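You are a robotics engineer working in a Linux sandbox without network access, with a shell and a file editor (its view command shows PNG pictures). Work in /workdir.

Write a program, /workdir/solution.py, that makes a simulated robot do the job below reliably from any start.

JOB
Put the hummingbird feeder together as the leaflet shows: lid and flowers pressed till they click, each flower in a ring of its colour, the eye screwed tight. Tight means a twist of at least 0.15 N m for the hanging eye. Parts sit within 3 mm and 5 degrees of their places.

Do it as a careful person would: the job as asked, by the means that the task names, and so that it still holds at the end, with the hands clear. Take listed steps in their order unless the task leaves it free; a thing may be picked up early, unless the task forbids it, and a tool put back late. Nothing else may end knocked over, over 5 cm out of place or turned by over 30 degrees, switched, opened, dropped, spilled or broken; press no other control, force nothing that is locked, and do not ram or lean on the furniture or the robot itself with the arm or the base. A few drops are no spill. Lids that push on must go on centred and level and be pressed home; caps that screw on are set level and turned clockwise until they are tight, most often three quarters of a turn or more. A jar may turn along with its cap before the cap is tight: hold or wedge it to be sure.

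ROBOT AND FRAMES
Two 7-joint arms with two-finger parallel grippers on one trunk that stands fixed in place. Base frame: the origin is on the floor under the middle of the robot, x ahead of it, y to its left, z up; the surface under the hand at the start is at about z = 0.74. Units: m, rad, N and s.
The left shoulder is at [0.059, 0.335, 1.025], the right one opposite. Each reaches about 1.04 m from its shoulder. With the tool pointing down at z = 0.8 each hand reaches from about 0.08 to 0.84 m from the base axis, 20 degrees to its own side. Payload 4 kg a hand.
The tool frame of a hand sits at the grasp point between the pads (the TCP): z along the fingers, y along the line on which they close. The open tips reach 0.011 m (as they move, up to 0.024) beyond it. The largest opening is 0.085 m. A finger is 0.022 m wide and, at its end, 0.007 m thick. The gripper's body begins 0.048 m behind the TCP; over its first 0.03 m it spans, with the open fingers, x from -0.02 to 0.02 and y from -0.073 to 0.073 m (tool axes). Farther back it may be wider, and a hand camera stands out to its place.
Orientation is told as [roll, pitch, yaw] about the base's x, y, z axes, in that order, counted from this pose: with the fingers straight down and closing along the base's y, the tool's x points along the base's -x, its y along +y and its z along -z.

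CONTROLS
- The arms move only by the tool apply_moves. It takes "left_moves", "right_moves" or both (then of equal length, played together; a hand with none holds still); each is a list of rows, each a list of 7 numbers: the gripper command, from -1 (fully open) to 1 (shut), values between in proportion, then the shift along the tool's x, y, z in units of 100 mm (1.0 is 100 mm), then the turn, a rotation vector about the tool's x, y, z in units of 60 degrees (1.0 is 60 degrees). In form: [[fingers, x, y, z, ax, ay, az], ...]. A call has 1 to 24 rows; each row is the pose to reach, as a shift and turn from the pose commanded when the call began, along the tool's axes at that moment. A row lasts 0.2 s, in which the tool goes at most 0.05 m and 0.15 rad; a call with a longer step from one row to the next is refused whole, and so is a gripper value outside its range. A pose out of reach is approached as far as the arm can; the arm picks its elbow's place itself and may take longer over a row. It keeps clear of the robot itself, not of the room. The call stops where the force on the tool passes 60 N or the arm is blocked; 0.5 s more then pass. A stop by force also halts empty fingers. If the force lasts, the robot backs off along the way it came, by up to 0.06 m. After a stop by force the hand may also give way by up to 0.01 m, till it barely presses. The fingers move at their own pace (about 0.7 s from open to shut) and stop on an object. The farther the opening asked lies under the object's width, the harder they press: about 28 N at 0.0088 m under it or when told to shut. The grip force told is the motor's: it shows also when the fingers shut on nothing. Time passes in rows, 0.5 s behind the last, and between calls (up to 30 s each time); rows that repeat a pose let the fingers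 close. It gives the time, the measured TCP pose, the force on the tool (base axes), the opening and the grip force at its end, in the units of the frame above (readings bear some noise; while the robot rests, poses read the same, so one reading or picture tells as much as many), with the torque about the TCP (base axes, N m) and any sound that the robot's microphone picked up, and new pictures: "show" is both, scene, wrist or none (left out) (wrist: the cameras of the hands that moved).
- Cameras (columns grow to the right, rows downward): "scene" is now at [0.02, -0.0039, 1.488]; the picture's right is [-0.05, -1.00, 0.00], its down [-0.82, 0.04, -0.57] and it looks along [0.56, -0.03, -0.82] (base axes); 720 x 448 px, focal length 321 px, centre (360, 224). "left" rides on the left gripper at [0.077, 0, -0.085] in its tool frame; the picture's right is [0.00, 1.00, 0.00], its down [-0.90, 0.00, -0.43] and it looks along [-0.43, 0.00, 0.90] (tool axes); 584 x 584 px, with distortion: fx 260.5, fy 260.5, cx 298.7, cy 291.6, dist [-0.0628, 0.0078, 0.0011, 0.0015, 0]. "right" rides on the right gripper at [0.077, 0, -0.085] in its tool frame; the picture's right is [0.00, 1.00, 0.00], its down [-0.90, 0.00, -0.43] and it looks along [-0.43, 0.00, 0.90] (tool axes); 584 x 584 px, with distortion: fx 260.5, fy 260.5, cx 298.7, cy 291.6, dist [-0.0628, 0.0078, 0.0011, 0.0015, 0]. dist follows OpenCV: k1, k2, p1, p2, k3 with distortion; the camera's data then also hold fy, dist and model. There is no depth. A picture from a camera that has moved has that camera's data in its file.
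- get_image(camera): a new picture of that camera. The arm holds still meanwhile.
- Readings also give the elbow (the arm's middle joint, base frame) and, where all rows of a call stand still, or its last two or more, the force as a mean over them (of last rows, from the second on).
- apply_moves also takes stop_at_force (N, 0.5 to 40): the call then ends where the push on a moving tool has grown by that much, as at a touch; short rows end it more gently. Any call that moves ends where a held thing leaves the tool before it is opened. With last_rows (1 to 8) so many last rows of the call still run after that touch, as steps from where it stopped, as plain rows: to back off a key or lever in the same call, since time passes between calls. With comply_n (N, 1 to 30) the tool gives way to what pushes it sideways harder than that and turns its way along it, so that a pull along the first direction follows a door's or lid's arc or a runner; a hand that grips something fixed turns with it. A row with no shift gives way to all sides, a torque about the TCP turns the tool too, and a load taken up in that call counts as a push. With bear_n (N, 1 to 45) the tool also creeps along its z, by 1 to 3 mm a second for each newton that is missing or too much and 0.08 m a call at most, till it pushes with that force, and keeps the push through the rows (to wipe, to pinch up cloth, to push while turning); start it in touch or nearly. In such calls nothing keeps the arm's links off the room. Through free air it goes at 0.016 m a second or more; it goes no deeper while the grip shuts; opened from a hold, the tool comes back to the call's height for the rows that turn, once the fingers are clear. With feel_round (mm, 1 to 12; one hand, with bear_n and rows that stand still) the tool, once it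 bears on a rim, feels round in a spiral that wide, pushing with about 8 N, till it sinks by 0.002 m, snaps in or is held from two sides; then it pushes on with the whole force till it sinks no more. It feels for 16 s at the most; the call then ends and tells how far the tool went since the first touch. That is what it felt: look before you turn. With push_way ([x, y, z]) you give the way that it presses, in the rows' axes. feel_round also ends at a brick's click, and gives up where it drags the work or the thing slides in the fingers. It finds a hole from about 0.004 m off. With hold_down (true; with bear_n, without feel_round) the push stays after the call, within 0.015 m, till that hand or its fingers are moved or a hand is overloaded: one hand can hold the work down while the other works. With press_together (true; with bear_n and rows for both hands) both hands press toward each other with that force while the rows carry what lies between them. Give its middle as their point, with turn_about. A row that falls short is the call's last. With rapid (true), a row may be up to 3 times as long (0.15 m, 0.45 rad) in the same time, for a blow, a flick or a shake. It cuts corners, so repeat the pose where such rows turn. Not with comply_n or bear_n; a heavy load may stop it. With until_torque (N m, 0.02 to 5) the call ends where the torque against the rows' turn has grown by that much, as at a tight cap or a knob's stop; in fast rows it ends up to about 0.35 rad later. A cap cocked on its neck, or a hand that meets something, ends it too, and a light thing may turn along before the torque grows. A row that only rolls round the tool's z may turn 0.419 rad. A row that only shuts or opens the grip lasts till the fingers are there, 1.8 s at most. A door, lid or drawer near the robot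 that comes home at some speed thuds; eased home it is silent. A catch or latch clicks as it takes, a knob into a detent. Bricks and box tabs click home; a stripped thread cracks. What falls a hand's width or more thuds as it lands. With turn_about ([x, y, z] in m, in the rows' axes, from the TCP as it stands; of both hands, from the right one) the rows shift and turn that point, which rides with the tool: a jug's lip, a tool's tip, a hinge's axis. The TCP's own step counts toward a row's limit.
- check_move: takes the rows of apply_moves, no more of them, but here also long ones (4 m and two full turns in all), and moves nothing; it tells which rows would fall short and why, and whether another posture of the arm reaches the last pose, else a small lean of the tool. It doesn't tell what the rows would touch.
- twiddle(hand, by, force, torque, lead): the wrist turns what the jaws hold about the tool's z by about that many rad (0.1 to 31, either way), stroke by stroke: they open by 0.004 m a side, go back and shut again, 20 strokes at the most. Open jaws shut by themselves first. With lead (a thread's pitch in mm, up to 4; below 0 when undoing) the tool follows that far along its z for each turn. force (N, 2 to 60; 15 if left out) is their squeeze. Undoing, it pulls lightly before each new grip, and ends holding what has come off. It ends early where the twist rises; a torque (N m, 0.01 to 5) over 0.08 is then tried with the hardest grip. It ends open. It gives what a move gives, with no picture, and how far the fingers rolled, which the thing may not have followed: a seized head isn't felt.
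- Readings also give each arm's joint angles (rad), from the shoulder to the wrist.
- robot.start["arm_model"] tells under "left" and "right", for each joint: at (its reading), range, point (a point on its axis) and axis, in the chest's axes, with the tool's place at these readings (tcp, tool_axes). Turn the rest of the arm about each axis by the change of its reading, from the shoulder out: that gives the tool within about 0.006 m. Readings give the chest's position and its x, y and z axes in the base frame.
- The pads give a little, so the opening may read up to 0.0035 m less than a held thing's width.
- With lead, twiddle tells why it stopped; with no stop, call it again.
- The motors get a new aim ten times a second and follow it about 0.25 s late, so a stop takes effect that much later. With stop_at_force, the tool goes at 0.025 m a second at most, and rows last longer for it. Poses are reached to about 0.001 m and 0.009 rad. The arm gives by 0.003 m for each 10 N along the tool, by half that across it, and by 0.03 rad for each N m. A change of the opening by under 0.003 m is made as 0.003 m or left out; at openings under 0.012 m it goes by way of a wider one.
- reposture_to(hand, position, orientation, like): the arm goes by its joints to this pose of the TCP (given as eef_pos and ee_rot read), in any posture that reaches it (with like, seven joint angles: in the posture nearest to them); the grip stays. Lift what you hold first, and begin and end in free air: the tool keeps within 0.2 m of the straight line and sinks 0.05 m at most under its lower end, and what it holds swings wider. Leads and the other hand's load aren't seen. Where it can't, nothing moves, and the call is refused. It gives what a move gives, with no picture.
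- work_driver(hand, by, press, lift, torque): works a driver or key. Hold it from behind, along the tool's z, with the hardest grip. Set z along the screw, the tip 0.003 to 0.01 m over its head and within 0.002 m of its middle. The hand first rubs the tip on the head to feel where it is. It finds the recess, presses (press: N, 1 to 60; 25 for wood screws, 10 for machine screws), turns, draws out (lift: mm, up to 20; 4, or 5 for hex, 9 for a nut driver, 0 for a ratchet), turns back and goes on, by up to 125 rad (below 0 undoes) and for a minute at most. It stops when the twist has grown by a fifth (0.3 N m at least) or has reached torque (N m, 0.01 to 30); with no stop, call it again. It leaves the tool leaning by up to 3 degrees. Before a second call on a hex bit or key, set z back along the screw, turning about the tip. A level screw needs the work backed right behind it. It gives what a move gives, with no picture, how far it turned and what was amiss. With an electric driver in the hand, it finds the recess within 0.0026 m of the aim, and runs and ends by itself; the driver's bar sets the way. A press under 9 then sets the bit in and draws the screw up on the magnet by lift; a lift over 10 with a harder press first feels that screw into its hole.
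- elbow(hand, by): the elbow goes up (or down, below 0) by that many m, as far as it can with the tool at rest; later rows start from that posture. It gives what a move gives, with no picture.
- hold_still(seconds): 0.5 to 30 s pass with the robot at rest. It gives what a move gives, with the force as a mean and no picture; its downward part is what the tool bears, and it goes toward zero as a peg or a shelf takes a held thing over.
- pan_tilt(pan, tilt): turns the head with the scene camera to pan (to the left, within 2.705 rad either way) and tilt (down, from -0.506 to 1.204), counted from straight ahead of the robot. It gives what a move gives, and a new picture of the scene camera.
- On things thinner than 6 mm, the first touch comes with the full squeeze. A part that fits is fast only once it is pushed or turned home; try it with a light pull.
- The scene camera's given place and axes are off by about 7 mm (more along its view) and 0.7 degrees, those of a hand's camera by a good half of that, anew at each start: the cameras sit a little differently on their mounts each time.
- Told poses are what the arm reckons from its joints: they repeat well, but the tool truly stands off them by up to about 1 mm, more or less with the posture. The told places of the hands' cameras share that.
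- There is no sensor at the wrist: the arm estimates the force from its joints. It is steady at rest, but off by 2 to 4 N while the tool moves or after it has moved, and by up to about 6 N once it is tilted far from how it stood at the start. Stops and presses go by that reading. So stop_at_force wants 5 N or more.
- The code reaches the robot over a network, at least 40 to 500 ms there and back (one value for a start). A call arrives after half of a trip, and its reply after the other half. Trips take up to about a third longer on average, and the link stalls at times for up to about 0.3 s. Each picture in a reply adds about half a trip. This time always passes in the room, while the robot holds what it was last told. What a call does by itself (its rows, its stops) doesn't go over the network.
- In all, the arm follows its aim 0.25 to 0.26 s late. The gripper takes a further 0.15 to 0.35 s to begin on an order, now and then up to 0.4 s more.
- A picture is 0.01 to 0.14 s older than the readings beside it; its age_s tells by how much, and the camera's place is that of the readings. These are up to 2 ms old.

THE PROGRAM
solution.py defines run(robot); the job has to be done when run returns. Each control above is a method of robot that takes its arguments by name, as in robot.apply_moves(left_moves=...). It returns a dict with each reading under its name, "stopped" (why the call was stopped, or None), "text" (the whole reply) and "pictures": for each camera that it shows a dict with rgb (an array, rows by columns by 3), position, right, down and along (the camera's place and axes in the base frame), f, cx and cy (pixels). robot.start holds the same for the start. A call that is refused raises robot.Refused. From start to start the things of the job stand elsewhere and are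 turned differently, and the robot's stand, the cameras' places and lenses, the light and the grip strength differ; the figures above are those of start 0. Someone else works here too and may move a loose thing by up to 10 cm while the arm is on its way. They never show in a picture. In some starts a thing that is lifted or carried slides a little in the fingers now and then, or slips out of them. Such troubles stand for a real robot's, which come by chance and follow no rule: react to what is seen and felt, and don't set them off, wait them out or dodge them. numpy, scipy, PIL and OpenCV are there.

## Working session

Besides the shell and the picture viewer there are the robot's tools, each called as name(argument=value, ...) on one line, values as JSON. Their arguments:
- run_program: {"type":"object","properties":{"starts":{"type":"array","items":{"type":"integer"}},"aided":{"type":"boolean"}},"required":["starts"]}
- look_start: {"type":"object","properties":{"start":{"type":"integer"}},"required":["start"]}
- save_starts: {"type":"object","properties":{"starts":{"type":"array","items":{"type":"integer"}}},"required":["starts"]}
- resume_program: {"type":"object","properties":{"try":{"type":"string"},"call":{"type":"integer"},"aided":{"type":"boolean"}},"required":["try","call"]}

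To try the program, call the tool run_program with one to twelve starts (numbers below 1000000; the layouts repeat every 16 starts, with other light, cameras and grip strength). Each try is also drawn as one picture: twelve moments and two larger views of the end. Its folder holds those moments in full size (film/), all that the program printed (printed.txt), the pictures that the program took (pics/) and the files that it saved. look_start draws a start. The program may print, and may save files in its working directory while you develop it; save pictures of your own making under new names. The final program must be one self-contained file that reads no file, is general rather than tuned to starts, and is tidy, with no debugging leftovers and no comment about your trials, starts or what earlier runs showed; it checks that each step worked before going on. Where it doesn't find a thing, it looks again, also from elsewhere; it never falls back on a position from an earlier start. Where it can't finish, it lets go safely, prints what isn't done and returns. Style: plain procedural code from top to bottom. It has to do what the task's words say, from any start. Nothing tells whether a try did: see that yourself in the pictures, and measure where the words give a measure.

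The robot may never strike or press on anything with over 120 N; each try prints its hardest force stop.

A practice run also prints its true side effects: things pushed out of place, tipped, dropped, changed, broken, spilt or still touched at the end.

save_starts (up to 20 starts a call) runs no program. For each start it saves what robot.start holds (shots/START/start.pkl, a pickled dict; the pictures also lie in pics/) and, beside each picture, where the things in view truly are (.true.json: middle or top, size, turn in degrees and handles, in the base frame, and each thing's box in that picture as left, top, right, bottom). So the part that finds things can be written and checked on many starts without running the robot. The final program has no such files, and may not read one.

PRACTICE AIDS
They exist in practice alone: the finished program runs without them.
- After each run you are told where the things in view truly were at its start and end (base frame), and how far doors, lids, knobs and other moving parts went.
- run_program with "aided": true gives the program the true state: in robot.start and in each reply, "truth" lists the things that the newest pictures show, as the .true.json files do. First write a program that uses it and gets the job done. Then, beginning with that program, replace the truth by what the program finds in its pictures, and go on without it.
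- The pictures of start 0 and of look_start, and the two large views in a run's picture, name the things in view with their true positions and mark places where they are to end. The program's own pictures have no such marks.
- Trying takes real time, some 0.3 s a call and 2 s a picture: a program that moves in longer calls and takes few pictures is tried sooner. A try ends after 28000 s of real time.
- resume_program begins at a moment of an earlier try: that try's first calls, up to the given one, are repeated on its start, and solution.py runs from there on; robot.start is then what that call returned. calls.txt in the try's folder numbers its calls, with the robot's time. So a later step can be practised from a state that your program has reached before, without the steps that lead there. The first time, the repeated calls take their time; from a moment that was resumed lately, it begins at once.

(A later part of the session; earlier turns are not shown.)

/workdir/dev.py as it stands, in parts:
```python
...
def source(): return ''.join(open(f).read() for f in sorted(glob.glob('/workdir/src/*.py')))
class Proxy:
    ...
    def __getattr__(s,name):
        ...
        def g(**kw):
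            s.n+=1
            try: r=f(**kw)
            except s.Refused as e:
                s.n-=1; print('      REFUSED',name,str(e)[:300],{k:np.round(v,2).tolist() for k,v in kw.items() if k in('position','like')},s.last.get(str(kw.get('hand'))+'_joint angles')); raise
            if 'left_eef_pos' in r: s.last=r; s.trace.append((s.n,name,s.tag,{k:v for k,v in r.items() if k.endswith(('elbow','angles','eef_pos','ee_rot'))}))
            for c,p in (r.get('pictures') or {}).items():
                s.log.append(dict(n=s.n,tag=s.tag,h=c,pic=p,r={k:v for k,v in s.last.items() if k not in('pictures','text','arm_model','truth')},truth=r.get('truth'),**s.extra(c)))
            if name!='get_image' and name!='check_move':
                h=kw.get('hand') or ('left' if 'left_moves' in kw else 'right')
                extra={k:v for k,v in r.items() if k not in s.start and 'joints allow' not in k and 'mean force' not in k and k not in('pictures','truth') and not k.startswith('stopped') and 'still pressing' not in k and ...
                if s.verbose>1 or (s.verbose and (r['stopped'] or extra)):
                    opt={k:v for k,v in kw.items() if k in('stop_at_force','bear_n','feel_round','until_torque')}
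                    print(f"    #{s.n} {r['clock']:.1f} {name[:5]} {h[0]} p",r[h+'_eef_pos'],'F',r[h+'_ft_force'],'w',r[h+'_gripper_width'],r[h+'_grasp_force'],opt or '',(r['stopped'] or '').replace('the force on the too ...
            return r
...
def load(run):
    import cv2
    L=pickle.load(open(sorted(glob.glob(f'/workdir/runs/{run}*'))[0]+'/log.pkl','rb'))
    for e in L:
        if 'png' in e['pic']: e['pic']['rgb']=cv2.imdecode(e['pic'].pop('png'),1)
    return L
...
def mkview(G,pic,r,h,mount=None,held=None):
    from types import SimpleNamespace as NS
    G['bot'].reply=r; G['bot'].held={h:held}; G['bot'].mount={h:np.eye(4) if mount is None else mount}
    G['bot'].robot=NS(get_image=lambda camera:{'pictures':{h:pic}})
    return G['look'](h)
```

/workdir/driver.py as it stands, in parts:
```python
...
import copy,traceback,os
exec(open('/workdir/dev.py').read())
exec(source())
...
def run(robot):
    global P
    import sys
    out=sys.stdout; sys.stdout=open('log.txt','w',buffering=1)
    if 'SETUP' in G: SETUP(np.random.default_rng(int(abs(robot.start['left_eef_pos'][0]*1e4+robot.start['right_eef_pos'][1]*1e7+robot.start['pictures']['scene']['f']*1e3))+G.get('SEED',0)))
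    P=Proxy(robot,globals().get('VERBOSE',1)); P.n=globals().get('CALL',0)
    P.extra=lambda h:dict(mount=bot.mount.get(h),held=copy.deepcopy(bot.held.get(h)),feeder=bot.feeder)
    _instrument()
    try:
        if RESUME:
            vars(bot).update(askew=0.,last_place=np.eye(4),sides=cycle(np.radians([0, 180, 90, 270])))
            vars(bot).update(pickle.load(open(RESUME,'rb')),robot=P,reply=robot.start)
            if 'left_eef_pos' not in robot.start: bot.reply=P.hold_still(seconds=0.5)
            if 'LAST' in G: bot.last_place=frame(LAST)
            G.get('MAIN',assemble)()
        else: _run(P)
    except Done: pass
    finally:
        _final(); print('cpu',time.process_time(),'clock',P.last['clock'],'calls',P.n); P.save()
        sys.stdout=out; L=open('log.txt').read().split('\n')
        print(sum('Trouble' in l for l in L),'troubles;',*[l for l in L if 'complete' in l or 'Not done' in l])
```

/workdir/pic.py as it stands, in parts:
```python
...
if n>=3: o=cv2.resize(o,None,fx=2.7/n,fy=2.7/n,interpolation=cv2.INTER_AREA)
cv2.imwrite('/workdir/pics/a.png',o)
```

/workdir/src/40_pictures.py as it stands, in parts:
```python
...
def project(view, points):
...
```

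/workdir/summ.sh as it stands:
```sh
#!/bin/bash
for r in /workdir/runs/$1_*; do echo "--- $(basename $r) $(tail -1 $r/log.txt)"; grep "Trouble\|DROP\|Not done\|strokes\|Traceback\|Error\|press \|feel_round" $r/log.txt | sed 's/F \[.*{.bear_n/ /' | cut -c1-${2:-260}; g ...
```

run_program(starts=[232,233,234,235,236,237,238,239,240,241,242,243])

```text
start 232: the program ran to its end; ended at 1168 s after 649 calls; force stops 0; side effects: none; picture: runs/048_start232/film.png
truly, at the start (base frame, m): feeder dish middle [0.529, -0.051, 0.8], turned -92.0 degrees; perch ring middle [0.525, -0.3, 0.746], turned -97.0 degrees; spacer tube middle [0.721, -0.264, 0.757], turned 94.0 degrees; ant moat middle [0.704, -0.375, 0.752], turned 118.0 degrees; red feeder lid middle [0.434, 0.133, 0.752], turned 167.0 degrees; yellow feeder flower middle [0.731, 0.312, 0.752], turned -4.0 degrees; white feeder flower middle [0.688, -0.038, 0.752], turned -165.0 degrees; yellow feeder flower middle [0.815, 0.213, 0.752], turned 110.0 degrees; white feeder flower middle [0.767, -0.136, 0.752], turned 163.0 degrees; yellow feeder flower middle [0.686, 0.051, 0.752], turned 60.0 degrees; white feeder flower middle [0.61, 0.224, 0.752], turned -26.0 degrees; hanging eye middle [0.699, -0.16, 0.749], turned -105.0 degrees; flower rack middle [0.71, 0.17, 0.748], turned -90.0 degrees; lamp crown middle [0.5, -0.525, 0.776], turned -90.0 degrees; thumb nut middle [0.6, -0.5, 0.747], turned -90.0 degrees
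truly, at the end (base frame, m): feeder dish middle [0.537, -0.048, 0.8], turned -92.0 degrees; perch ring middle [0.537, -0.048, 0.782], turned 164.0 degrees; ant moat middle [0.537, -0.048, 0.837], turned 132.0 degrees; red feeder lid middle [0.537, -0.048, 0.778], turned -76.0 degrees; yellow feeder flower middle [0.549, -0.097, 0.777], turned -80.0 degrees; white feeder flower middle [0.501, -0.083, 0.777], turned -108.0 degrees; yellow feeder flower middle [0.573, -0.014, 0.777], turned -26.0 degrees; white feeder flower middle [0.525, 0.0, 0.777], turned 102.0 degrees; yellow feeder flower middle [0.489, -0.035, 0.777], turned 44.0 degrees; white feeder flower middle [0.585, -0.062, 0.777], turned -41.0 degrees; hanging eye middle [0.537, -0.048, 0.873], turned 132.0 degrees; lamp crown middle [0.5, -0.525, 0.776], turned -90.0 degrees
0 troubles; The feeder is complete.

start 233: the program ran to its end; ended at 1482 s after 769 calls; force stops 0; side effects: none; picture: runs/048_start233/film.png
truly, at the start (base frame, m): feeder dish middle [0.591, -0.061, 0.8], turned 12.0 degrees; perch ring middle [0.505, -0.298, 0.746], turned -61.0 degrees; spacer tube middle [0.671, -0.202, 0.757], turned -151.0 degrees; ant moat middle [0.766, -0.002, 0.752], turned 168.0 degrees; red feeder lid middle [0.417, 0.259, 0.752], turned -92.0 degrees; yellow feeder flower middle [0.465, -0.063, 0.752], turned -86.0 degrees; white feeder flower middle [0.591, 0.147, 0.752], turned 13.0 degrees; yellow feeder flower middle [0.782, -0.156, 0.752], turned 6.0 degrees; white feeder flower middle [0.631, 0.327, 0.752], turned 46.0 degrees; yellow feeder flower middle [0.526, 0.118, 0.752], turned -162.0 degrees; white feeder flower middle [0.759, 0.302, 0.752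], turned -84.0 degrees; hanging eye middle [0.762, -0.322, 0.749], turned 106.0 degrees; flower rack middle [0.71, 0.17, 0.748], turned -90.0 degrees; lamp crown middle [0.5, -0.525, 0.776], turned -90.0 degrees; thumb nut middle [0.6, -0.5, 0.747], turned -90.0 degrees; thumb nut middle [0.6, -0.57, 0.747], turned -90.0 degrees
truly, at the end (base frame, m): feeder dish middle [0.602, -0.063, 0.8], turned 11.0 degrees; perch ring middle [0.602, -0.063, 0.782], turned 73.0 degrees; ant moat middle [0.602, -0.062, 0.837], turned 150.0 degrees; red feeder lid middle [0.602, -0.063, 0.778], turned -167.0 degrees; yellow feeder flower middle [0.553, -0.074, 0.777], turned -59.0 degrees; white feeder flower middle [0.568, -0.026, 0.777], turned -41.0 degrees; yellow feeder flower middle [0.636, -0.099, 0.777], turned -160.0 degrees; white feeder flower middle [0.587, -0.11, 0.777], turned 61.0 degrees; yellow feeder flower middle [0.616, -0.015, 0.777], turned 77.0 degrees; white feeder flower middle [0.65, -0.051, 0.777], turned 126.0 degrees; hanging eye middle [0.602, -0.063, 0.872], turned 116.0 degrees; lamp crown middle [0.5, -0.525, 0.776], turned -90.0 degrees
2 troubles; The feeder is complete.

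start 234: the program ran to its end; ended at 1275 s after 666 calls; force stops 0; side effects: none; picture: runs/048_start234/film.png
truly, at the start (base frame, m): feeder dish middle [0.488, -0.07, 0.8], turned 111.0 degrees; perch ring middle [0.558, -0.321, 0.746], turned -93.0 degrees; spacer tube middle [0.724, -0.014, 0.757], turned 152.0 degrees; ant moat middle [0.752, -0.22, 0.752], turned 50.0 degrees; red feeder lid middle [0.495, 0.254, 0.752], turned -42.0 degrees; yellow feeder flower middle [0.599, 0.074, 0.752], turned -148.0 degrees; white feeder flower middle [0.7, 0.334, 0.752], turned -91.0 degrees; yellow feeder flower middle [0.7, -0.078, 0.752], turned 164.0 degrees; white feeder flower middle [0.676, 0.0, 0.752], turned -2.0 degrees; yellow feeder flower middle [0.71, 0.063, 0.752], turned 104.0 degrees; white feeder flower middle [0.723, -0.145, 0.752], turned -108.0 degrees; hanging eye middle [0.726, -0.32, 0.749], turned 139.0 degrees; flower rack middle [0.71, 0.17, 0.748], turned -90.0 degrees
truly, at the end (base frame, m): feeder dish middle [0.496, -0.073, 0.8], turned 110.0 degrees; perch ring middle [0.496, -0.073, 0.782], turned 134.0 degrees; spacer tube middle [0.496, -0.072, 0.807], turned 136.0 degrees; ant moat middle [0.497, -0.073, 0.837], turned 34.0 degrees; red feeder lid middle [0.496, -0.073, 0.778], turned -106.0 degrees; yellow feeder flower middle [0.461, -0.037, 0.777], turned -179.0 degrees; white feeder flower middle [0.448, -0.085, 0.777], turned -107.0 degrees; yellow feeder flower middle [0.482, -0.121, 0.777], turned -91.0 degrees; white feeder flower middle [0.51, -0.025, 0.777], turned -122.0 degrees; yellow feeder flower middle [0.545, -0.061, 0.777], turned -47.0 degrees; white feeder flower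 middle [0.531, -0.109, 0.777], turned 27.0 degrees; hanging eye middle [0.496, -0.073, 0.873], turned 126.0 degrees; lamp crown middle [0.5, -0.525, 0.776], turned -90.0 degrees
0 troubles; The feeder is complete.

start 235: the program ran to its end; ended at 1451 s after 672 calls; force stops 0; side effects: none; picture: runs/048_start235/film.png
truly, at the start (base frame, m): feeder dish middle [0.438, -0.022, 0.8], turned -72.0 degrees; perch ring middle [0.489, -0.25, 0.746], turned 99.0 degrees; spacer tube middle [0.613, -0.049, 0.757], turned 5.0 degrees; ant moat middle [0.747, -0.043, 0.752], turned 101.0 degrees; red feeder lid middle [0.506, 0.19, 0.752], turned 179.0 degrees; yellow feeder flower middle [0.678, 0.372, 0.752], turned 70.0 degrees; white feeder flower middle [0.575, 0.346, 0.752], turned -176.0 degrees; yellow feeder flower middle [0.617, 0.0, 0.752], turned -55.0 degrees; white feeder flower middle [0.802, 0.232, 0.752], turned -22.0 degrees; yellow feeder flower middle [0.687, 0.058, 0.752], turned 65.0 degrees; white feeder flower middle [0.677, -0.001, 0.752], turned 152.0 degrees; hanging eye middle [0.764, -0.218, 0.749], turned 105.0 degrees; thumb nut middle [0.6, -0.5, 0.747], turned -90.0 degrees; lamp crown middle [0.5, -0.525, 0.776], turned -90.0 degrees; flower rack middle [0.71, 0.17, 0.748], turned -90.0 degrees; thumb nut middle [0.6, -0.57, 0.747], turned -90.0 degrees
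truly, at the end (base frame, m): feeder dish middle [0.442, -0.022, 0.8], turned -72.0 degrees; perch ring middle [0.442, -0.022, 0.782], turned -75.0 degrees; spacer tube middle [0.442, -0.021, 0.807], turned 125.0 degrees; ant moat middle [0.442, -0.021, 0.837], turned -139.0 degrees; red feeder lid middle [0.442, -0.022, 0.778], turned 165.0 degrees; yellow feeder flower middle [0.394, -0.008, 0.777], turned 55.0 degrees; white feeder flower middle [0.429, 0.027, 0.777], turned 33.0 degrees; yellow feeder flower middle [0.454, -0.07, 0.777], turned 68.0 degrees; white feeder flower middle [0.49, -0.035, 0.777], turned 160.0 degrees; yellow feeder flower middle [0.477, 0.013, 0.777], turned -69.0 degrees; white feeder flower middle [0.406, -0.057, 0.777], turned -163.0 degrees; hanging eye middle [0.442, -0.022, 0.873], turned 127.0 degrees; lamp crown middle [0.5, -0.525, 0.776], turned -90.0 degrees
0 troubles; The feeder is complete.

start 236: the program ran to its end; ended at 1412 s after 666 calls; force stops 0; side effects: none; picture: runs/048_start236/film.png
truly, at the start (base frame, m): feeder dish middle [0.53, 0.009, 0.8], turned 153.0 degrees; perch ring middle [0.44, -0.233, 0.746], turned -169.0 degrees; spacer tube middle [0.642, -0.228, 0.757], turned -126.0 degrees; ant moat middle [0.74, -0.328, 0.752], turned 0.0 degrees; red feeder lid middle [0.536, 0.263, 0.752], turned -147.0 degrees; yellow feeder flower middle [0.769, -0.08, 0.752], turned -89.0 degrees; white feeder flower middle [0.546, 0.421, 0.752], turned -9.0 degrees; yellow feeder flower middle [0.757, 0.368, 0.752], turned -161.0 degrees; white feeder flower middle [0.684, -0.002, 0.752], turned 169.0 degrees; yellow feeder flower middle [0.716, -0.064, 0.752], turned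 99.0 degrees; white feeder flower middle [0.782, 0.003, 0.752], turned -120.0 degrees; hanging eye middle [0.657, -0.32, 0.749], turned 107.0 degrees; flower rack middle [0.71, 0.22, 0.748], turned -90.0 degrees; lamp crown middle [0.5, -0.475, 0.776], turned -90.0 degrees; thumb nut middle [0.6, -0.45, 0.747], turned -90.0 degrees; thumb nut middle [0.6, -0.52, 0.747], turned -90.0 degrees
truly, at the end (base frame, m): feeder dish middle [0.539, 0.014, 0.8], turned 152.0 degrees; perch ring middle [0.54, 0.015, 0.782], turned -46.0 degrees; ant moat middle [0.54, 0.014, 0.837], turned 14.0 degrees; red feeder lid middle [0.539, 0.014, 0.778], turned -46.0 degrees; yellow feeder flower middle [0.574, -0.022, 0.777], turned 43.0 degrees; white feeder flower middle [0.588, 0.026, 0.777], turned 5.0 degrees; yellow feeder flower middle [0.553, 0.062, 0.777], turned 78.0 degrees; white feeder flower middle [0.525, -0.034, 0.777], turned -86.0 degrees; yellow feeder flower middle [0.491, 0.002, 0.777], turned 114.0 degrees; white feeder flower middle [0.504, 0.05, 0.777], turned -152.0 degrees; hanging eye middle [0.539, 0.014, 0.873], turned 148.0 degrees; lamp crown middle [0.5, -0.475, 0.776], turned -90.0 degrees
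0 troubles; The feeder is complete.

start 237: the program ran to its end; ended at 1300 s after 647 calls; force stops 0; side effects: none; picture: runs/048_start237/film.png
truly, at the start (base frame, m): feeder dish middle [0.451, -0.046, 0.8], turned -91.0 degrees; perch ring middle [0.444, -0.285, 0.746], turned 75.0 degrees; spacer tube middle [0.663, 0.064, 0.757], turned 21.0 degrees; ant moat middle [0.669, -0.059, 0.752], turned 28.0 degrees; red feeder lid middle [0.539, 0.276, 0.752], turned -5.0 degrees; yellow feeder flower middle [0.736, 0.3, 0.752], turned -164.0 degrees; white feeder flower middle [0.757, 0.056, 0.752], turned 85.0 degrees; yellow feeder flower middle [0.601, 0.122, 0.752], turned 151.0 degrees; white feeder flower middle [0.572, -0.06, 0.752], turned -33.0 degrees; yellow feeder flower middle [0.608, 0.027, 0.752], turned -33.0 degrees; white feeder flower middle [0.787, 0.147, 0.752], turned 17.0 degrees; hanging eye middle [0.702, -0.284, 0.749], turned -90.0 degrees; flower rack middle [0.71, 0.17, 0.748], turned -90.0 degrees; lamp crown middle [0.5, -0.525, 0.776], turned -90.0 degrees; thumb nut middle [0.6, -0.5, 0.747], turned -90.0 degrees
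truly, at the end (base frame, m): feeder dish middle [0.456, -0.048, 0.8], turned -93.0 degrees; perch ring middle [0.456, -0.049, 0.782], turned 73.0 degrees; spacer tube middle [0.457, -0.048, 0.807], turned 111.0 degrees; ant moat middle [0.457, -0.048, 0.837], turned 12.0 degrees; red feeder lid middle [0.456, -0.048, 0.778], turned -167.0 degrees; yellow feeder flower middle [0.491, -0.084, 0.777], turned 150.0 degrees; white feeder flower middle [0.442, -0.096, 0.777], turned 174.0 degrees; yellow feeder flower middle [0.47, 0.0, 0.777], turned 29.0 degrees; white feeder flower middle [0.422, -0.012, 0.777], turned -49.0 degrees; yellow feeder flower middle [0.408, -0.06, 0.777], turned 54.0 degrees; white feeder flower middle [0.505, -0.036, 0.777], turned -118.0 degrees; hanging eye middle [0.456, -0.048, 0.873], turned -54.0 degrees; lamp crown middle [0.5, -0.525, 0.776], turned -90.0 degrees
0 troubles; The feeder is complete.

start 238: the program ran to its end; ended at 1728 s after 770 calls; force stops 0; side effects: none; picture: runs/048_start238/film.png
truly, at the start (base frame, m): feeder dish middle [0.5, -0.058, 0.8], turned 172.0 degrees; perch ring middle [0.413, -0.276, 0.746], turned 92.0 degrees; spacer tube middle [0.796, -0.014, 0.757], turned -31.0 degrees; ant moat middle [0.62, -0.24, 0.752], turned -38.0 degrees; red feeder lid middle [0.466, 0.252, 0.752], turned -92.0 degrees; yellow feeder flower middle [0.65, 0.376, 0.752], turned 89.0 degrees; white feeder flower middle [0.708, 0.301, 0.752], turned -33.0 degrees; yellow feeder flower middle [0.58, 0.332, 0.752], turned -179.0 degrees; white feeder flower middle [0.587, 0.057, 0.752], turned 56.0 degrees; yellow feeder flower middle [0.692, -0.057, 0.752], turned 178.0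 degrees; white feeder flower middle [0.69, 0.036, 0.752], turned -67.0 degrees; hanging eye middle [0.636, -0.06, 0.749], turned -178.0 degrees; lamp crown middle [0.5, -0.525, 0.776], turned -90.0 degrees; thumb nut middle [0.6, -0.5, 0.747], turned -90.0 degrees; thumb nut middle [0.6, -0.57, 0.747], turned -90.0 degrees; flower rack middle [0.71, 0.17, 0.748], turned -90.0 degrees
truly, at the end (base frame, m): feeder dish middle [0.462, -0.062, 0.8], turned 171.0 degrees; perch ring middle [0.463, -0.063, 0.782], turned 118.0 degrees; spacer tube middle [0.462, -0.062, 0.807], turned -62.0 degrees; ant moat middle [0.463, -0.062, 0.837], turned -40.0 degrees; red feeder lid middle [0.462, -0.062, 0.778], turned -2.0 degrees; yellow feeder flower middle [0.512, -0.064, 0.777], turned 89.0 degrees; white feeder flower middle [0.485, -0.106, 0.777], turned -142.0 degrees; yellow feeder flower middle [0.436, -0.105, 0.777], turned -122.0 degrees; white feeder flower middle [0.412, -0.061, 0.777], turned 68.0 degrees; yellow feeder flower middle [0.438, -0.018, 0.777], turned 132.0 degrees; white feeder flower middle [0.488, -0.02, 0.777], turned 172.0 degrees; hanging eye middle [0.462, -0.062, 0.872], turned 120.0 degrees; lamp crown middle [0.5, -0.525, 0.776], turned -90.0 degrees
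2 troubles; The feeder is complete.

start 239: the program ran to its end; ended at 2993 s after 1172 calls; force stops 0; side effects: none; picture: runs/048_start239/film.png
truly, at the start (base frame, m): feeder dish middle [0.431, 0.113, 0.8], turned -175.0 degrees; perch ring middle [0.513, -0.174, 0.746], turned 138.0 degrees; spacer tube middle [0.674, 0.087, 0.757], turned -165.0 degrees; ant moat middle [0.733, -0.069, 0.752], turned 84.0 degrees; red feeder lid middle [0.51, 0.353, 0.752], turned -171.0 degrees; yellow feeder flower middle [0.625, 0.21, 0.752], turned 136.0 degrees; white feeder flower middle [0.748, 0.079, 0.752], turned 63.0 degrees; yellow feeder flower middle [0.574, 0.089, 0.752], turned 61.0 degrees; white feeder flower middle [0.728, 0.131, 0.752], turned 72.0 degrees; yellow feeder flower middle [0.595, 0.023, 0.752], turned -1.0 degrees; white feeder flower middle [0.801, -0.037, 0.752], turned -81.0 degrees; hanging eye middle [0.699, -0.146, 0.749], turned -71.0 degrees; lamp crown middle [0.5, -0.425, 0.776], turned -90.0 degrees; thumb nut middle [0.6, -0.4, 0.747], turned -90.0 degrees; thumb nut middle [0.6, -0.47, 0.747], turned -90.0 degrees; sooty cracked globe middle [0.71, -0.46, 0.795], turned -90.0 degrees
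truly, at the end (base frame, m): feeder dish middle [0.434, 0.121, 0.8], turned -177.0 degrees; perch ring middle [0.433, 0.121, 0.782], turned -1.0 degrees; ant moat middle [0.434, 0.12, 0.837], turned 14.0 degrees; red feeder lid middle [0.434, 0.121, 0.778], turned -1.0 degrees; yellow feeder flower middle [0.41, 0.164, 0.777], turned 75.0 degrees; white feeder flower middle [0.458, 0.077, 0.777], turned 153.0 degrees; yellow feeder flower middle [0.408, 0.078, 0.777], turned -179.0 degrees; white feeder flower middle [0.46, 0.163, 0.777], turned -50.0 degrees; yellow feeder flower middle [0.484, 0.119, 0.777], turned -2.0 degrees; white feeder flower middle [0.384, 0.122, 0.777], turned -82.0 degrees; hanging eye middle [0.403, 0.123, 0.852], turned -95.0 degrees; lamp crown middle [0.5, -0.425, 0.776], turned -90.0 degrees; lamp tank middle [0.55, -0.62, 0.831], turned -90.0 degrees
8 troubles; Not done: eye.

start 240: the program ran to its end; ended at 1645 s after 747 calls; force stops 0; side effects: none; picture: runs/048_start240/film.png
truly, at the start (base frame, m): feeder dish middle [0.507, 0.003, 0.8], turned -112.0 degrees; perch ring middle [0.556, -0.292, 0.746], turned -13.0 degrees; spacer tube middle [0.72, 0.039, 0.757], turned -150.0 degrees; ant moat middle [0.758, -0.244, 0.752], turned 132.0 degrees; red feeder lid middle [0.423, 0.205, 0.752], turned -12.0 degrees; yellow feeder flower middle [0.707, -0.045, 0.752], turned -5.0 degrees; white feeder flower middle [0.62, 0.186, 0.752], turned -42.0 degrees; yellow feeder flower middle [0.652, -0.054, 0.752], turned 109.0 degrees; white feeder flower middle [0.57, 0.258, 0.752], turned 76.0 degrees; yellow feeder flower middle [0.659, 0.313, 0.752], turned 57.0 degrees; white feeder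 flower middle [0.742, -0.16, 0.752], turned -108.0 degrees; hanging eye middle [0.501, -0.127, 0.749], turned -176.0 degrees; flower rack middle [0.71, 0.17, 0.748], turned -90.0 degrees; thumb nut middle [0.6, -0.5, 0.747], turned -90.0 degrees; lamp crown middle [0.5, -0.525, 0.776], turned -90.0 degrees
truly, at the end (base frame, m): perch ring middle [0.599, 0.03, 0.782], turned -122.0 degrees; ant moat middle [0.6, 0.029, 0.837], turned 165.0 degrees; red feeder lid middle [0.6, 0.029, 0.778], turned 118.0 degrees; yellow feeder flower middle [0.577, 0.074, 0.777], turned -10.0 degrees; white feeder flower middle [0.55, 0.031, 0.777], turned -61.0 degrees; yellow feeder flower middle [0.573, -0.013, 0.777], turned 79.0 degrees; white feeder flower middle [0.627, 0.071, 0.777], turned -76.0 degrees; yellow feeder flower middle [0.65, 0.027, 0.777], turned 54.0 degrees; white feeder flower middle [0.623, -0.015, 0.777], turned 44.0 degrees; hanging eye middle [0.6, 0.029, 0.872], turned 136.0 degrees; lamp crown middle [0.5, -0.525, 0.776], turned -90.0 degrees
1 troubles; The feeder is complete.

start 241: the program ran to its end; ended at 1982 s after 853 calls; force stops 0; side effects: none; picture: runs/048_start241/film.png
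truly, at the start (base frame, m): feeder dish middle [0.469, -0.045, 0.8], turned 148.0 degrees; perch ring middle [0.463, -0.292, 0.746], turned -156.0 degrees; spacer tube middle [0.705, -0.129, 0.757], turned -175.0 degrees; ant moat middle [0.683, -0.255, 0.752], turned 84.0 degrees; red feeder lid middle [0.466, 0.231, 0.752], turned 65.0 degrees; yellow feeder flower middle [0.636, -0.021, 0.752], turned -10.0 degrees; white feeder flower middle [0.677, 0.347, 0.752], turned -173.0 degrees; yellow feeder flower middle [0.653, -0.183, 0.752], turned -21.0 degrees; white feeder flower middle [0.616, 0.266, 0.752], turned -153.0 degrees; yellow feeder flower middle [0.563, 0.096, 0.752], turned -36.0 degrees; white feeder flower middle [0.684, 0.024, 0.752], turned 155.0 degrees; hanging eye middle [0.68, -0.079, 0.749], turned 69.0 degrees; flower rack middle [0.71, 0.17, 0.748], turned -90.0 degrees
truly, at the end (base frame, m): feeder dish middle [0.52, -0.054, 0.8], turned 146.0 degrees; perch ring middle [0.52, -0.053, 0.782], turned -62.0 degrees; ant moat middle [0.52, -0.054, 0.837], turned 82.0 degrees; red feeder lid middle [0.52, -0.054, 0.778], turned 178.0 degrees; yellow feeder flower middle [0.543, -0.098, 0.777], turned 111.0 degrees; white feeder flower middle [0.493, -0.097, 0.777], turned -144.0 degrees; yellow feeder flower middle [0.546, -0.012, 0.777], turned -97.0 degrees; white feeder flower middle [0.57, -0.056, 0.777], turned -154.0 degrees; yellow feeder flower middle [0.47, -0.052, 0.777], turned -53.0 degrees; white feeder flower middle [0.496, -0.01, 0.777], turned 107.0 degrees; hanging eye middle [0.52, -0.054, 0.873], turned 8.0 degrees; lamp crown middle [0.5, -0.525, 0.776], turned -90.0 degrees
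2 troubles; The feeder is complete.

start 242: the program ran to its end; ended at 1316 s after 693 calls; force stops 0; side effects: none; picture: runs/048_start242/film.png
truly, at the start (base frame, m): feeder dish middle [0.488, -0.02, 0.8], turned -107.0 degrees; perch ring middle [0.367, -0.265, 0.746], turned 99.0 degrees; spacer tube middle [0.642, -0.112, 0.757], turned -8.0 degrees; ant moat middle [0.641, -0.214, 0.752], turned -129.0 degrees; red feeder lid middle [0.546, 0.243, 0.752], turned -26.0 degrees; yellow feeder flower middle [0.684, 0.299, 0.752], turned 151.0 degrees; white feeder flower middle [0.588, 0.103, 0.752], turned -91.0 degrees; yellow feeder flower middle [0.733, 0.063, 0.752], turned -79.0 degrees; white feeder flower middle [0.702, 0.383, 0.752], turned 63.0 degrees; yellow feeder flower middle [0.61, 0.0, 0.752], turned 71.0 degrees; white feeder flower middle [0.67, 0.056, 0.752], turned 147.0 degrees; hanging eye middle [0.76, -0.274, 0.749], turned 128.0 degrees; flower rack middle [0.71, 0.17, 0.748], turned -90.0 degrees
truly, at the end (base frame, m): feeder dish middle [0.499, -0.021, 0.8], turned -108.0 degrees; perch ring middle [0.499, -0.021, 0.782], turned 90.0 degrees; ant moat middle [0.499, -0.021, 0.837], turned -114.0 degrees; red feeder lid middle [0.499, -0.021, 0.778], turned 90.0 degrees; yellow feeder flower middle [0.542, -0.046, 0.777], turned 120.0 degrees; white feeder flower middle [0.456, 0.004, 0.777], turned -121.0 degrees; yellow feeder flower middle [0.499, 0.029, 0.777], turned 162.0 degrees; white feeder flower middle [0.542, 0.004, 0.777], turned -86.0 degrees; yellow feeder flower middle [0.456, -0.046, 0.777], turned 85.0 degrees; white feeder flower middle [0.499, -0.071, 0.777], turned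 -109.0 degrees; hanging eye middle [0.499, -0.021, 0.873], turned -160.0 degrees; lamp crown middle [0.5, -0.525, 0.776], turned -90.0 degrees
1 troubles; The feeder is complete.

start 243: the program ran to its end; ended at 1303 s after 655 calls; force stops 0; side effects: none; picture: runs/048_start243/film.png
truly, at the start (base frame, m): feeder dish middle [0.508, 0.119, 0.8], turned -79.0 degrees; perch ring middle [0.463, -0.171, 0.746], turned 65.0 degrees; spacer tube middle [0.68, 0.153, 0.757], turned 29.0 degrees; ant moat middle [0.671, -0.198, 0.752], turned 154.0 degrees; red feeder lid middle [0.408, 0.312, 0.752], turned -16.0 degrees; yellow feeder flower middle [0.682, 0.009, 0.752], turned -43.0 degrees; white feeder flower middle [0.796, 0.271, 0.752], turned -105.0 degrees; yellow feeder flower middle [0.627, 0.281, 0.752], turned -79.0 degrees; white feeder flower middle [0.707, 0.105, 0.752], turned -168.0 degrees; yellow feeder flower middle [0.627, 0.137, 0.752], turned 81.0 degrees; white feeder flower middle [0.636, 0.088, 0.752], turned -150.0 degrees; hanging eye middle [0.73, -0.283, 0.749], turned 154.0 degrees; lamp crown middle [0.5, -0.425, 0.776], turned -90.0 degrees; flower rack middle [0.71, 0.27, 0.748], turned -90.0 degrees; thumb nut middle [0.6, -0.4, 0.747], turned -90.0 degrees
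truly, at the end (base frame, m): perch ring middle [0.514, 0.121, 0.782], turned -166.0 degrees; ant moat middle [0.513, 0.121, 0.837], turned -163.0 degrees; red feeder lid middle [0.513, 0.121, 0.778], turned -46.0 degrees; yellow feeder flower middle [0.548, 0.085, 0.777], turned 87.0 degrees; white feeder flower middle [0.561, 0.133, 0.777], turned 105.0 degrees; yellow feeder flower middle [0.526, 0.169, 0.777], turned 145.0 degrees; white feeder flower middle [0.478, 0.156, 0.777], turned 131.0 degrees; yellow feeder flower middle [0.464, 0.108, 0.777], turned 108.0 degrees; white feeder flower middle [0.499, 0.072, 0.777], turned -86.0 degrees; hanging eye middle [0.513, 0.121, 0.873], turned 128.0 degrees; lamp crown middle [0.5, -0.425, 0.776], turned -90.0 degrees; lamp tank middle [0.55, -0.62, 0.831], turned -90.0 degrees
0 troubles; The feeder is complete.
```

```bash
cd /workdir && ./summ.sh 048 200 | grep -v "strokes\|feel_round"; grep -n " eye$" runs/048_start239/log.txt | head -1; awk '/== .* eye/{f=1} f' runs/048_start239/log.txt | cut -c1-220 | head -60
```

```text
--- 048_start232 cpu 38.464549259 clock 1168.2 calls 648
--- 048_start233 cpu 47.712437835 clock 1481.9 calls 769
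Trouble: the right hand didn't get the yellow flower.
Trouble: the white flower slipped out of the left hand.
--- 048_start234 cpu 40.0973281 clock 1274.8 calls 665
--- 048_start235 cpu 37.311484893 clock 1451.2 calls 672
--- 048_start236 cpu 37.794840455 clock 1412.2 calls 666
--- 048_start237 cpu 39.076086286 clock 1300.1 calls 647
--- 048_start238 cpu 46.888893823 clock 1728.2 calls 770
Trouble: the right hand didn't get the eye.
Trouble: the eye lay too near the feeder.
--- 048_start239 cpu 81.783058022 clock 2993.0 calls 1172
  press True
Trouble: the eye is no longer between the fingers.
Trouble: the eye is no longer where it was.
Trouble: the eye is no longer between the fingers.
Trouble: the eye is no longer where it was.
Trouble: no eye is to be seen.
Trouble: no eye is to be seen.
Trouble: no eye is to be seen.
Trouble: no eye is to be seen.
Not done: eye.
--- 048_start240 cpu 43.524645904 clock 1645.0 calls 746
Trouble: the moat slipped out of the right hand.
--- 048_start241 cpu 64.754586229 clock 1981.7 calls 852
Trouble: no yellow flower is to be seen.
Trouble: the perch is no longer where it was.
--- 048_start242 cpu 41.381137679 clock 1315.8 calls 692
Trouble: the left hand didn't get the lid.
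--- 048_start243 cpu 38.611900648 clock 1302.9 calls 655
161:== #550 t=1287 eye
== #550 t=1287 eye
     match eye 0.892 tilt 108 z 0.7400
  examine True eye at [ 0.7   -0.146  0.75 ] tilt 108 turn -71
  pick right b19 l17  0.026
  again eye at [ 0.701 -0.146  0.75 ] tilt 108 turn -71
  width 0.0258
  held eye at [0.357 0.116 0.895] tilt 0 turn 179 moved [0. 0. 0.]
  aim left b-1 l0 lid at [0.434 0.114 0.778] tilt 0 turn -1
    #605 1398.6 apply l p [0.4339, 0.113, 0.9064] F [2.2, 1.2, 0.0] w 0.0061 39.7 {'stop_at_force': 7} stopped in row 4 (left hand): FORCE 
  lower above 1.8
    #610 1413.5 apply r p [0.4335, 0.0602, 0.8114] F [-4.0, 0.0, 0.4] w 0.0429 0.3 {'stop_at_force': 7} stopped in row 7 (right hand): FORCE 
    #612 1433.6 apply l p [0.4337, 0.113, 0.9062] F [3.9, 1.3, 4.8] w 0.0061 39.3 {'bear_n': 8, 'feel_round': 4}  {'the left tool went since the first touch': [0.0001, 0.0002, -0.0001]}
    #613 1435.0 apply l p [0.4325, 0.113, 0.9061] F [2.7, 1.4, -1.1] w 0.0061 39.8 {'stop_at_force': 7} stopped in row 2 (left hand): FORCE 
Trouble: the eye is no longer between the fingers.
== #628 t=1471 eye
  survey  []
  askew 0.7
  on feeder eye at [0.423 0.107 0.862] tilt 0 turn 72 111111
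  pick left b72 l0  0.006
Trouble: the eye is no longer where it was.
== #664 t=1579 eye
  survey  []
  askew 0.8
  on feeder eye at [0.423 0.107 0.864] tilt 0 turn 73 111111
  pick left b73 l0  0.006
  again eye at [0.42  0.102 0.864] tilt 0 turn 73
  width 0.0065
    #707 1704.8 apply r p [0.4343, 0.0626, 0.8113] F [-4.1, -0.4, 2.0] w 0.0429 0.0 {'stop_at_force': 7} stopped in row 7 (right hand): FORCE 
    #709 1710.5 apply l p [0.42, 0.1023, 0.8898] F [2.0, 0.0, -0.8] w 0.0 30.5 {'until_torque': 0.35} stopped in row 7 (left hand): the held thing left the tool 
Trouble: the eye is no longer between the fingers.
== #723 t=1742 eye
  survey  []
  askew 0.7
  on feeder eye at [0.421 0.135 0.872] tilt 0 turn 97 111111
  pick left b96 l0  0.006
Trouble: the eye is no longer where it was.
== #759 t=1850 eye
  survey  []
  askew 0.5
  on feeder False 111111
  survey {'wide': False} []
  survey {'wide': True} []
  SHIFT -51
  askew 0.3
  PINCH [0.4354 0.1199 0.852 ] 0.007
    #858 2128.2 apply l p [0.4364, 0.1206, 0.8844] F [1.1, 0.0, -1.7] w 0.0255 0.0 {'stop_at_force': 5} stopped in row 5 (left hand): FORCE 
    #859 2129.9 apply l p [0.4366, 0.1203, 0.8798] F [1.8, 0.1, -1.6] w 0.0255 0.0 {'stop_at_force': 5} stopped in row 3 (left hand): FORCE 
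    #862 2134.8 apply l p [0.4377, 0.1193, 0.8844] F [1.8, 0.5, -1.0] w 0.0 30.7  stopped in row 2 (left hand): the held thing left the tool 
Trouble: no eye is to be seen.
== #864 t=2138 eye
  survey  []
  askew 0.4
  on feeder False 111111
  survey {'wide': False} []
  survey {'wide': True} []
  SHIFT 129
  askew 0.6
  PINCH [0.4354 0.1207 0.852 ] 0.007
Trouble: no eye is to be seen.
== #967 t=2420 eye
```

View /workdir/runs/048_start239/film.png

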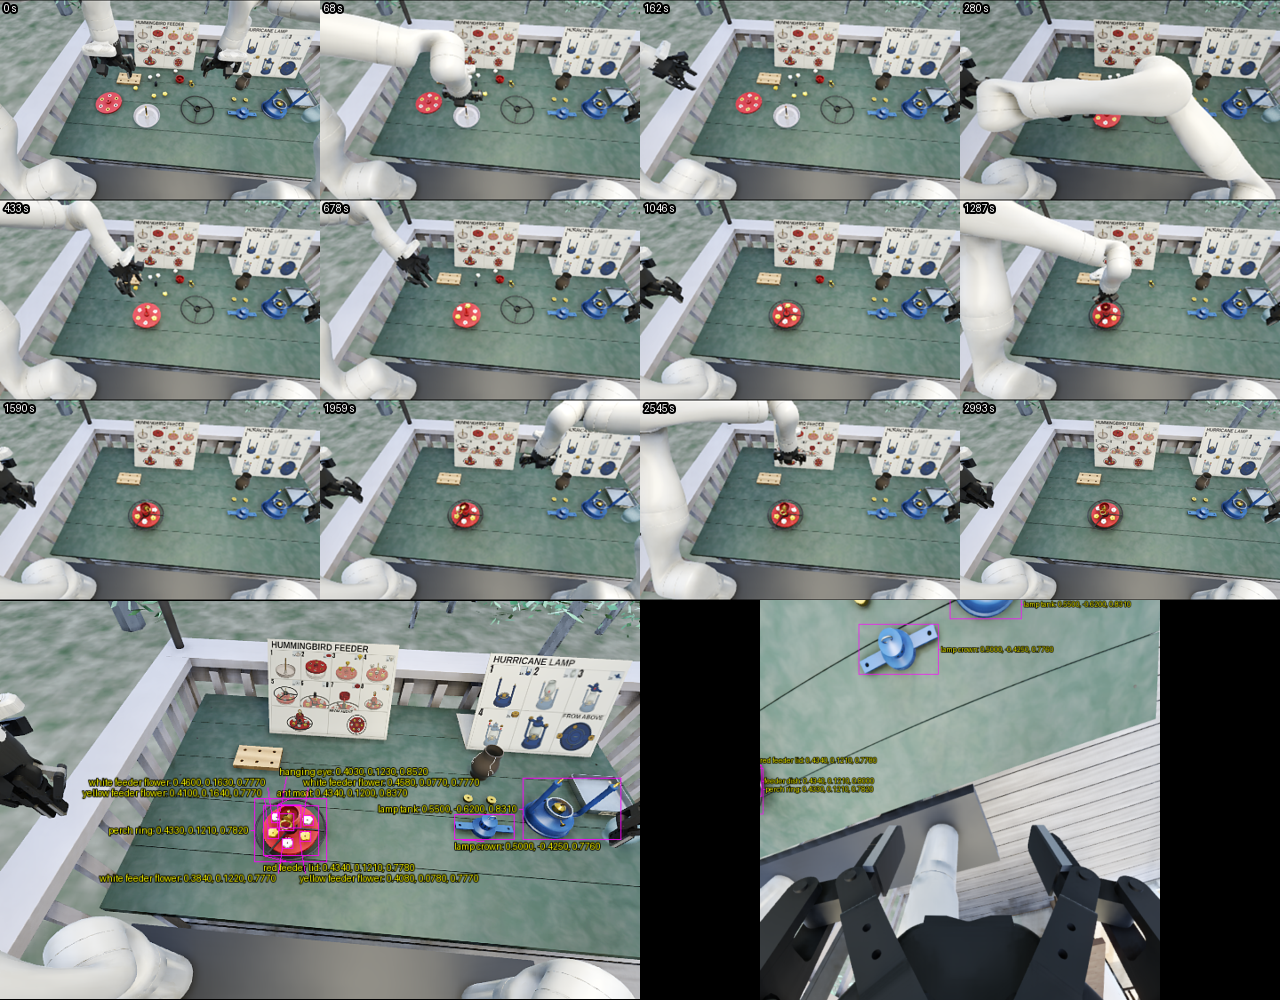

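```bash
cd /workdir && cat > /tmp/v.py <<'E'
exec(open('/workdir/dev.py').read())
exec(source())
import cv2,sys
G=globals()
L=load('048_start239')
print([(e['n'],e['tag']) for e in L if 550<e['n']<800 and e['tag']!='survey'])
ims=[]
for e in L:
    if 570<e['n']<790 and e['tag'].startswith(('aim','confirm','again')):
        v=mkview(G,e['pic'],e['r'],e['h'],e['mount'])
        c=np.array([0.434,0.114,0.86]) if e['tag'][:3]!='aim' else np.array(e['r']['left_eef_pos']); p=project(v,c).astype(int)
        w=50 if e['tag'][:3]=='con' else 110
        im=cv2.getRectSubPix(e['pic']['rgb'][:,:,::-1].copy(),(2*w,2*w),(int(p[0]),int(p[1])))
        im=cv2.resize(im,(380,380),interpolation=cv2.INTER_CUBIC); cv2.putText(im,f"{e['n']} {e['tag'][:9]}",(2,16),0,0.6,(255,255,255),2); ims.append(im)
ims=ims[:12]
while len(ims)%4: ims.append(np.zeros_like(ims[0]))
cv2.imwrite('/workdir/pics/a.png',np.vstack([np.hstack(ims[i:i+4]) for i in range(0,len(ims),4)]))
T=pickle.load(open('runs/048_start239/trace.pkl','rb'))
for n,name,tag,r in T:
    if 600<n<630: print(n,name,tag,r['left_eef_pos'],r['left_ee_rot'],r['right_eef_pos'])
E
python3 /tmp/v.py; grep -h -A3 "aim .* lid\|held eye" runs/04[78]*/log.txt | grep -A3 "held eye" | grep "lower above" | sort | uniq -c | sort -k4 -n | tr '\n' ';'
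```

```text
[(557, 'examine eye'), (559, 'examine eye'), (565, 'again eye'), (591, 'aim eye'), (599, 'aim eye'), (656, 'confirm eye'), (658, 'confirm eye'), (664, 'again eye'), (691, 'confirm eye'), (693, 'confirm eye'), (699, 'again eye'), (751, 'confirm eye'), (753, 'confirm eye'), (759, 'again eye'), (786, 'confirm eye'), (788, 'confirm eye')]
601 apply_moves  [0.4338, 0.1136, 0.9155] [0.0, 0.0, 3.116] [0.2696, -0.4802, 1.08]
602 apply_moves  [0.4338, 0.1136, 0.9153] [0.0, 0.002, 3.116] [0.2696, -0.4802, 1.08]
603 apply_moves  [0.4338, 0.1136, 0.9153] [0.0, 0.002, 3.116] [0.2696, -0.4802, 1.08]
604 apply_moves  [0.4338, 0.1136, 0.9153] [0.0, 0.002, 3.116] [0.2696, -0.4802, 1.08]
605 apply_moves  [0.4339, 0.113, 0.9064] [0.0, 0.0, 3.116] [0.2695, -0.4802, 1.08]
606 apply_moves  [0.4339, 0.113, 0.9064] [0.0, 0.002, 3.116] [0.2696, -0.4802, 1.08]
607 reposture_to  [0.4339, 0.1131, 0.9064] [0.0, 0.002, 3.116] [0.4303, -0.0422, 0.9998]
608 apply_moves  [0.4339, 0.1131, 0.9064] [0.0, 0.0, 3.116] [0.4301, -0.0415, 0.9109]
609 apply_moves  [0.434, 0.1131, 0.9064] [0.0, 0.002, 3.116] [0.4333, 0.0601, 0.8297]
610 apply_moves  [0.4339, 0.113, 0.9064] [0.0, 0.0, 3.116] [0.4335, 0.0602, 0.8114]
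611 apply_moves  [0.4335, 0.1129, 0.9064] [0.0, 0.002, 3.116] [0.434, 0.0603, 0.8104]
612 apply_moves  [0.4337, 0.113, 0.9062] [-0.002, 0.007, 3.12] [0.4346, 0.0622, 0.8103]
613 apply_moves  [0.4325, 0.113, 0.9061] [-0.004, 0.0, 3.117] [0.4346, 0.0623, 0.8103]
614 apply_moves  [0.4318, 0.1132, 0.9064] [0.0, 0.0, -0.028] [0.4346, 0.0626, 0.8103]
615 apply_moves  [0.4317, 0.1134, 0.9055] [0.0, -0.002, -0.028] [0.4347, 0.0628, 0.8103]
616 apply_moves  [0.4319, 0.1137, 0.9054] [0.002, 0.0, 3.109] [0.4348, 0.063, 0.8103]
617 apply_moves  [0.433, 0.1129, 0.9051] [-0.007, 0.0, 3.117] [0.4348, 0.0631, 0.8103]
618 apply_moves  [0.4331, 0.1129, 0.9052] [-0.007, 0.0, 3.117] [0.4348, 0.0631, 0.8103]
619 apply_moves  [0.4327, 0.1128, 0.9054] [-0.007, 0.0, 3.117] [0.4348, 0.0632, 0.8103]
620 apply_moves  [0.4328, 0.1127, 0.906] [-0.007, 0.0, 3.124] [0.4349, 0.0633, 0.8103]
621 apply_moves  [0.4325, 0.1125, 0.9049] [-0.007, 0.002, 3.124] [0.4347, 0.0634, 0.8104]
622 apply_moves  [0.4328, 0.1126, 0.9047] [-0.007, 0.0, 3.124] [0.4337, 0.061, 0.8243]
623 apply_moves  [0.4328, 0.1125, 0.9048] [-0.007, 0.0, 3.122] [0.4309, -0.0415, 0.9048]
624 apply_moves  [0.4328, 0.1126, 0.9047] [-0.007, 0.0, 3.124] [0.4305, -0.0412, 0.9201]
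625 apply_moves  [0.4328, 0.1126, 0.9047] [-0.007, 0.0, 3.124] [0.4302, -0.0413, 0.9994]
626 reposture_to  [0.4328, 0.1125, 0.9047] [-0.007, 0.0, 3.124] [0.2705, -0.4799, 1.0798]
627 apply_moves  [0.4328, 0.1126, 0.9047] [-0.007, 0.0, 3.124] [0.2701, -0.4801, 1.0798]
628 apply_moves  [0.4325, 0.1122, 0.9209] [-0.007, 0.0, 3.122] [0.2702, -0.4801, 1.0798]
629 apply_moves survey [0.4323, 0.1124, 1.0008] [-0.003, -0.003, 3.122] [0.2702, -0.48, 1.0798]
      1   lower above -3.0;      1   lower above -2.7;      1   lower above -2.5;      1   lower above -2.1;      2   lower above -0.9;      2   lower above -0.6;      1   lower above -0.5;      2   lower above -0.2;      1   lower above 0.1;      1   lower above 0.4;      1   lower above 0.5;      1   lower above 1.2;      1   lower above 1.3;      1   lower above 1.8;      1   lower above 1.9;
```

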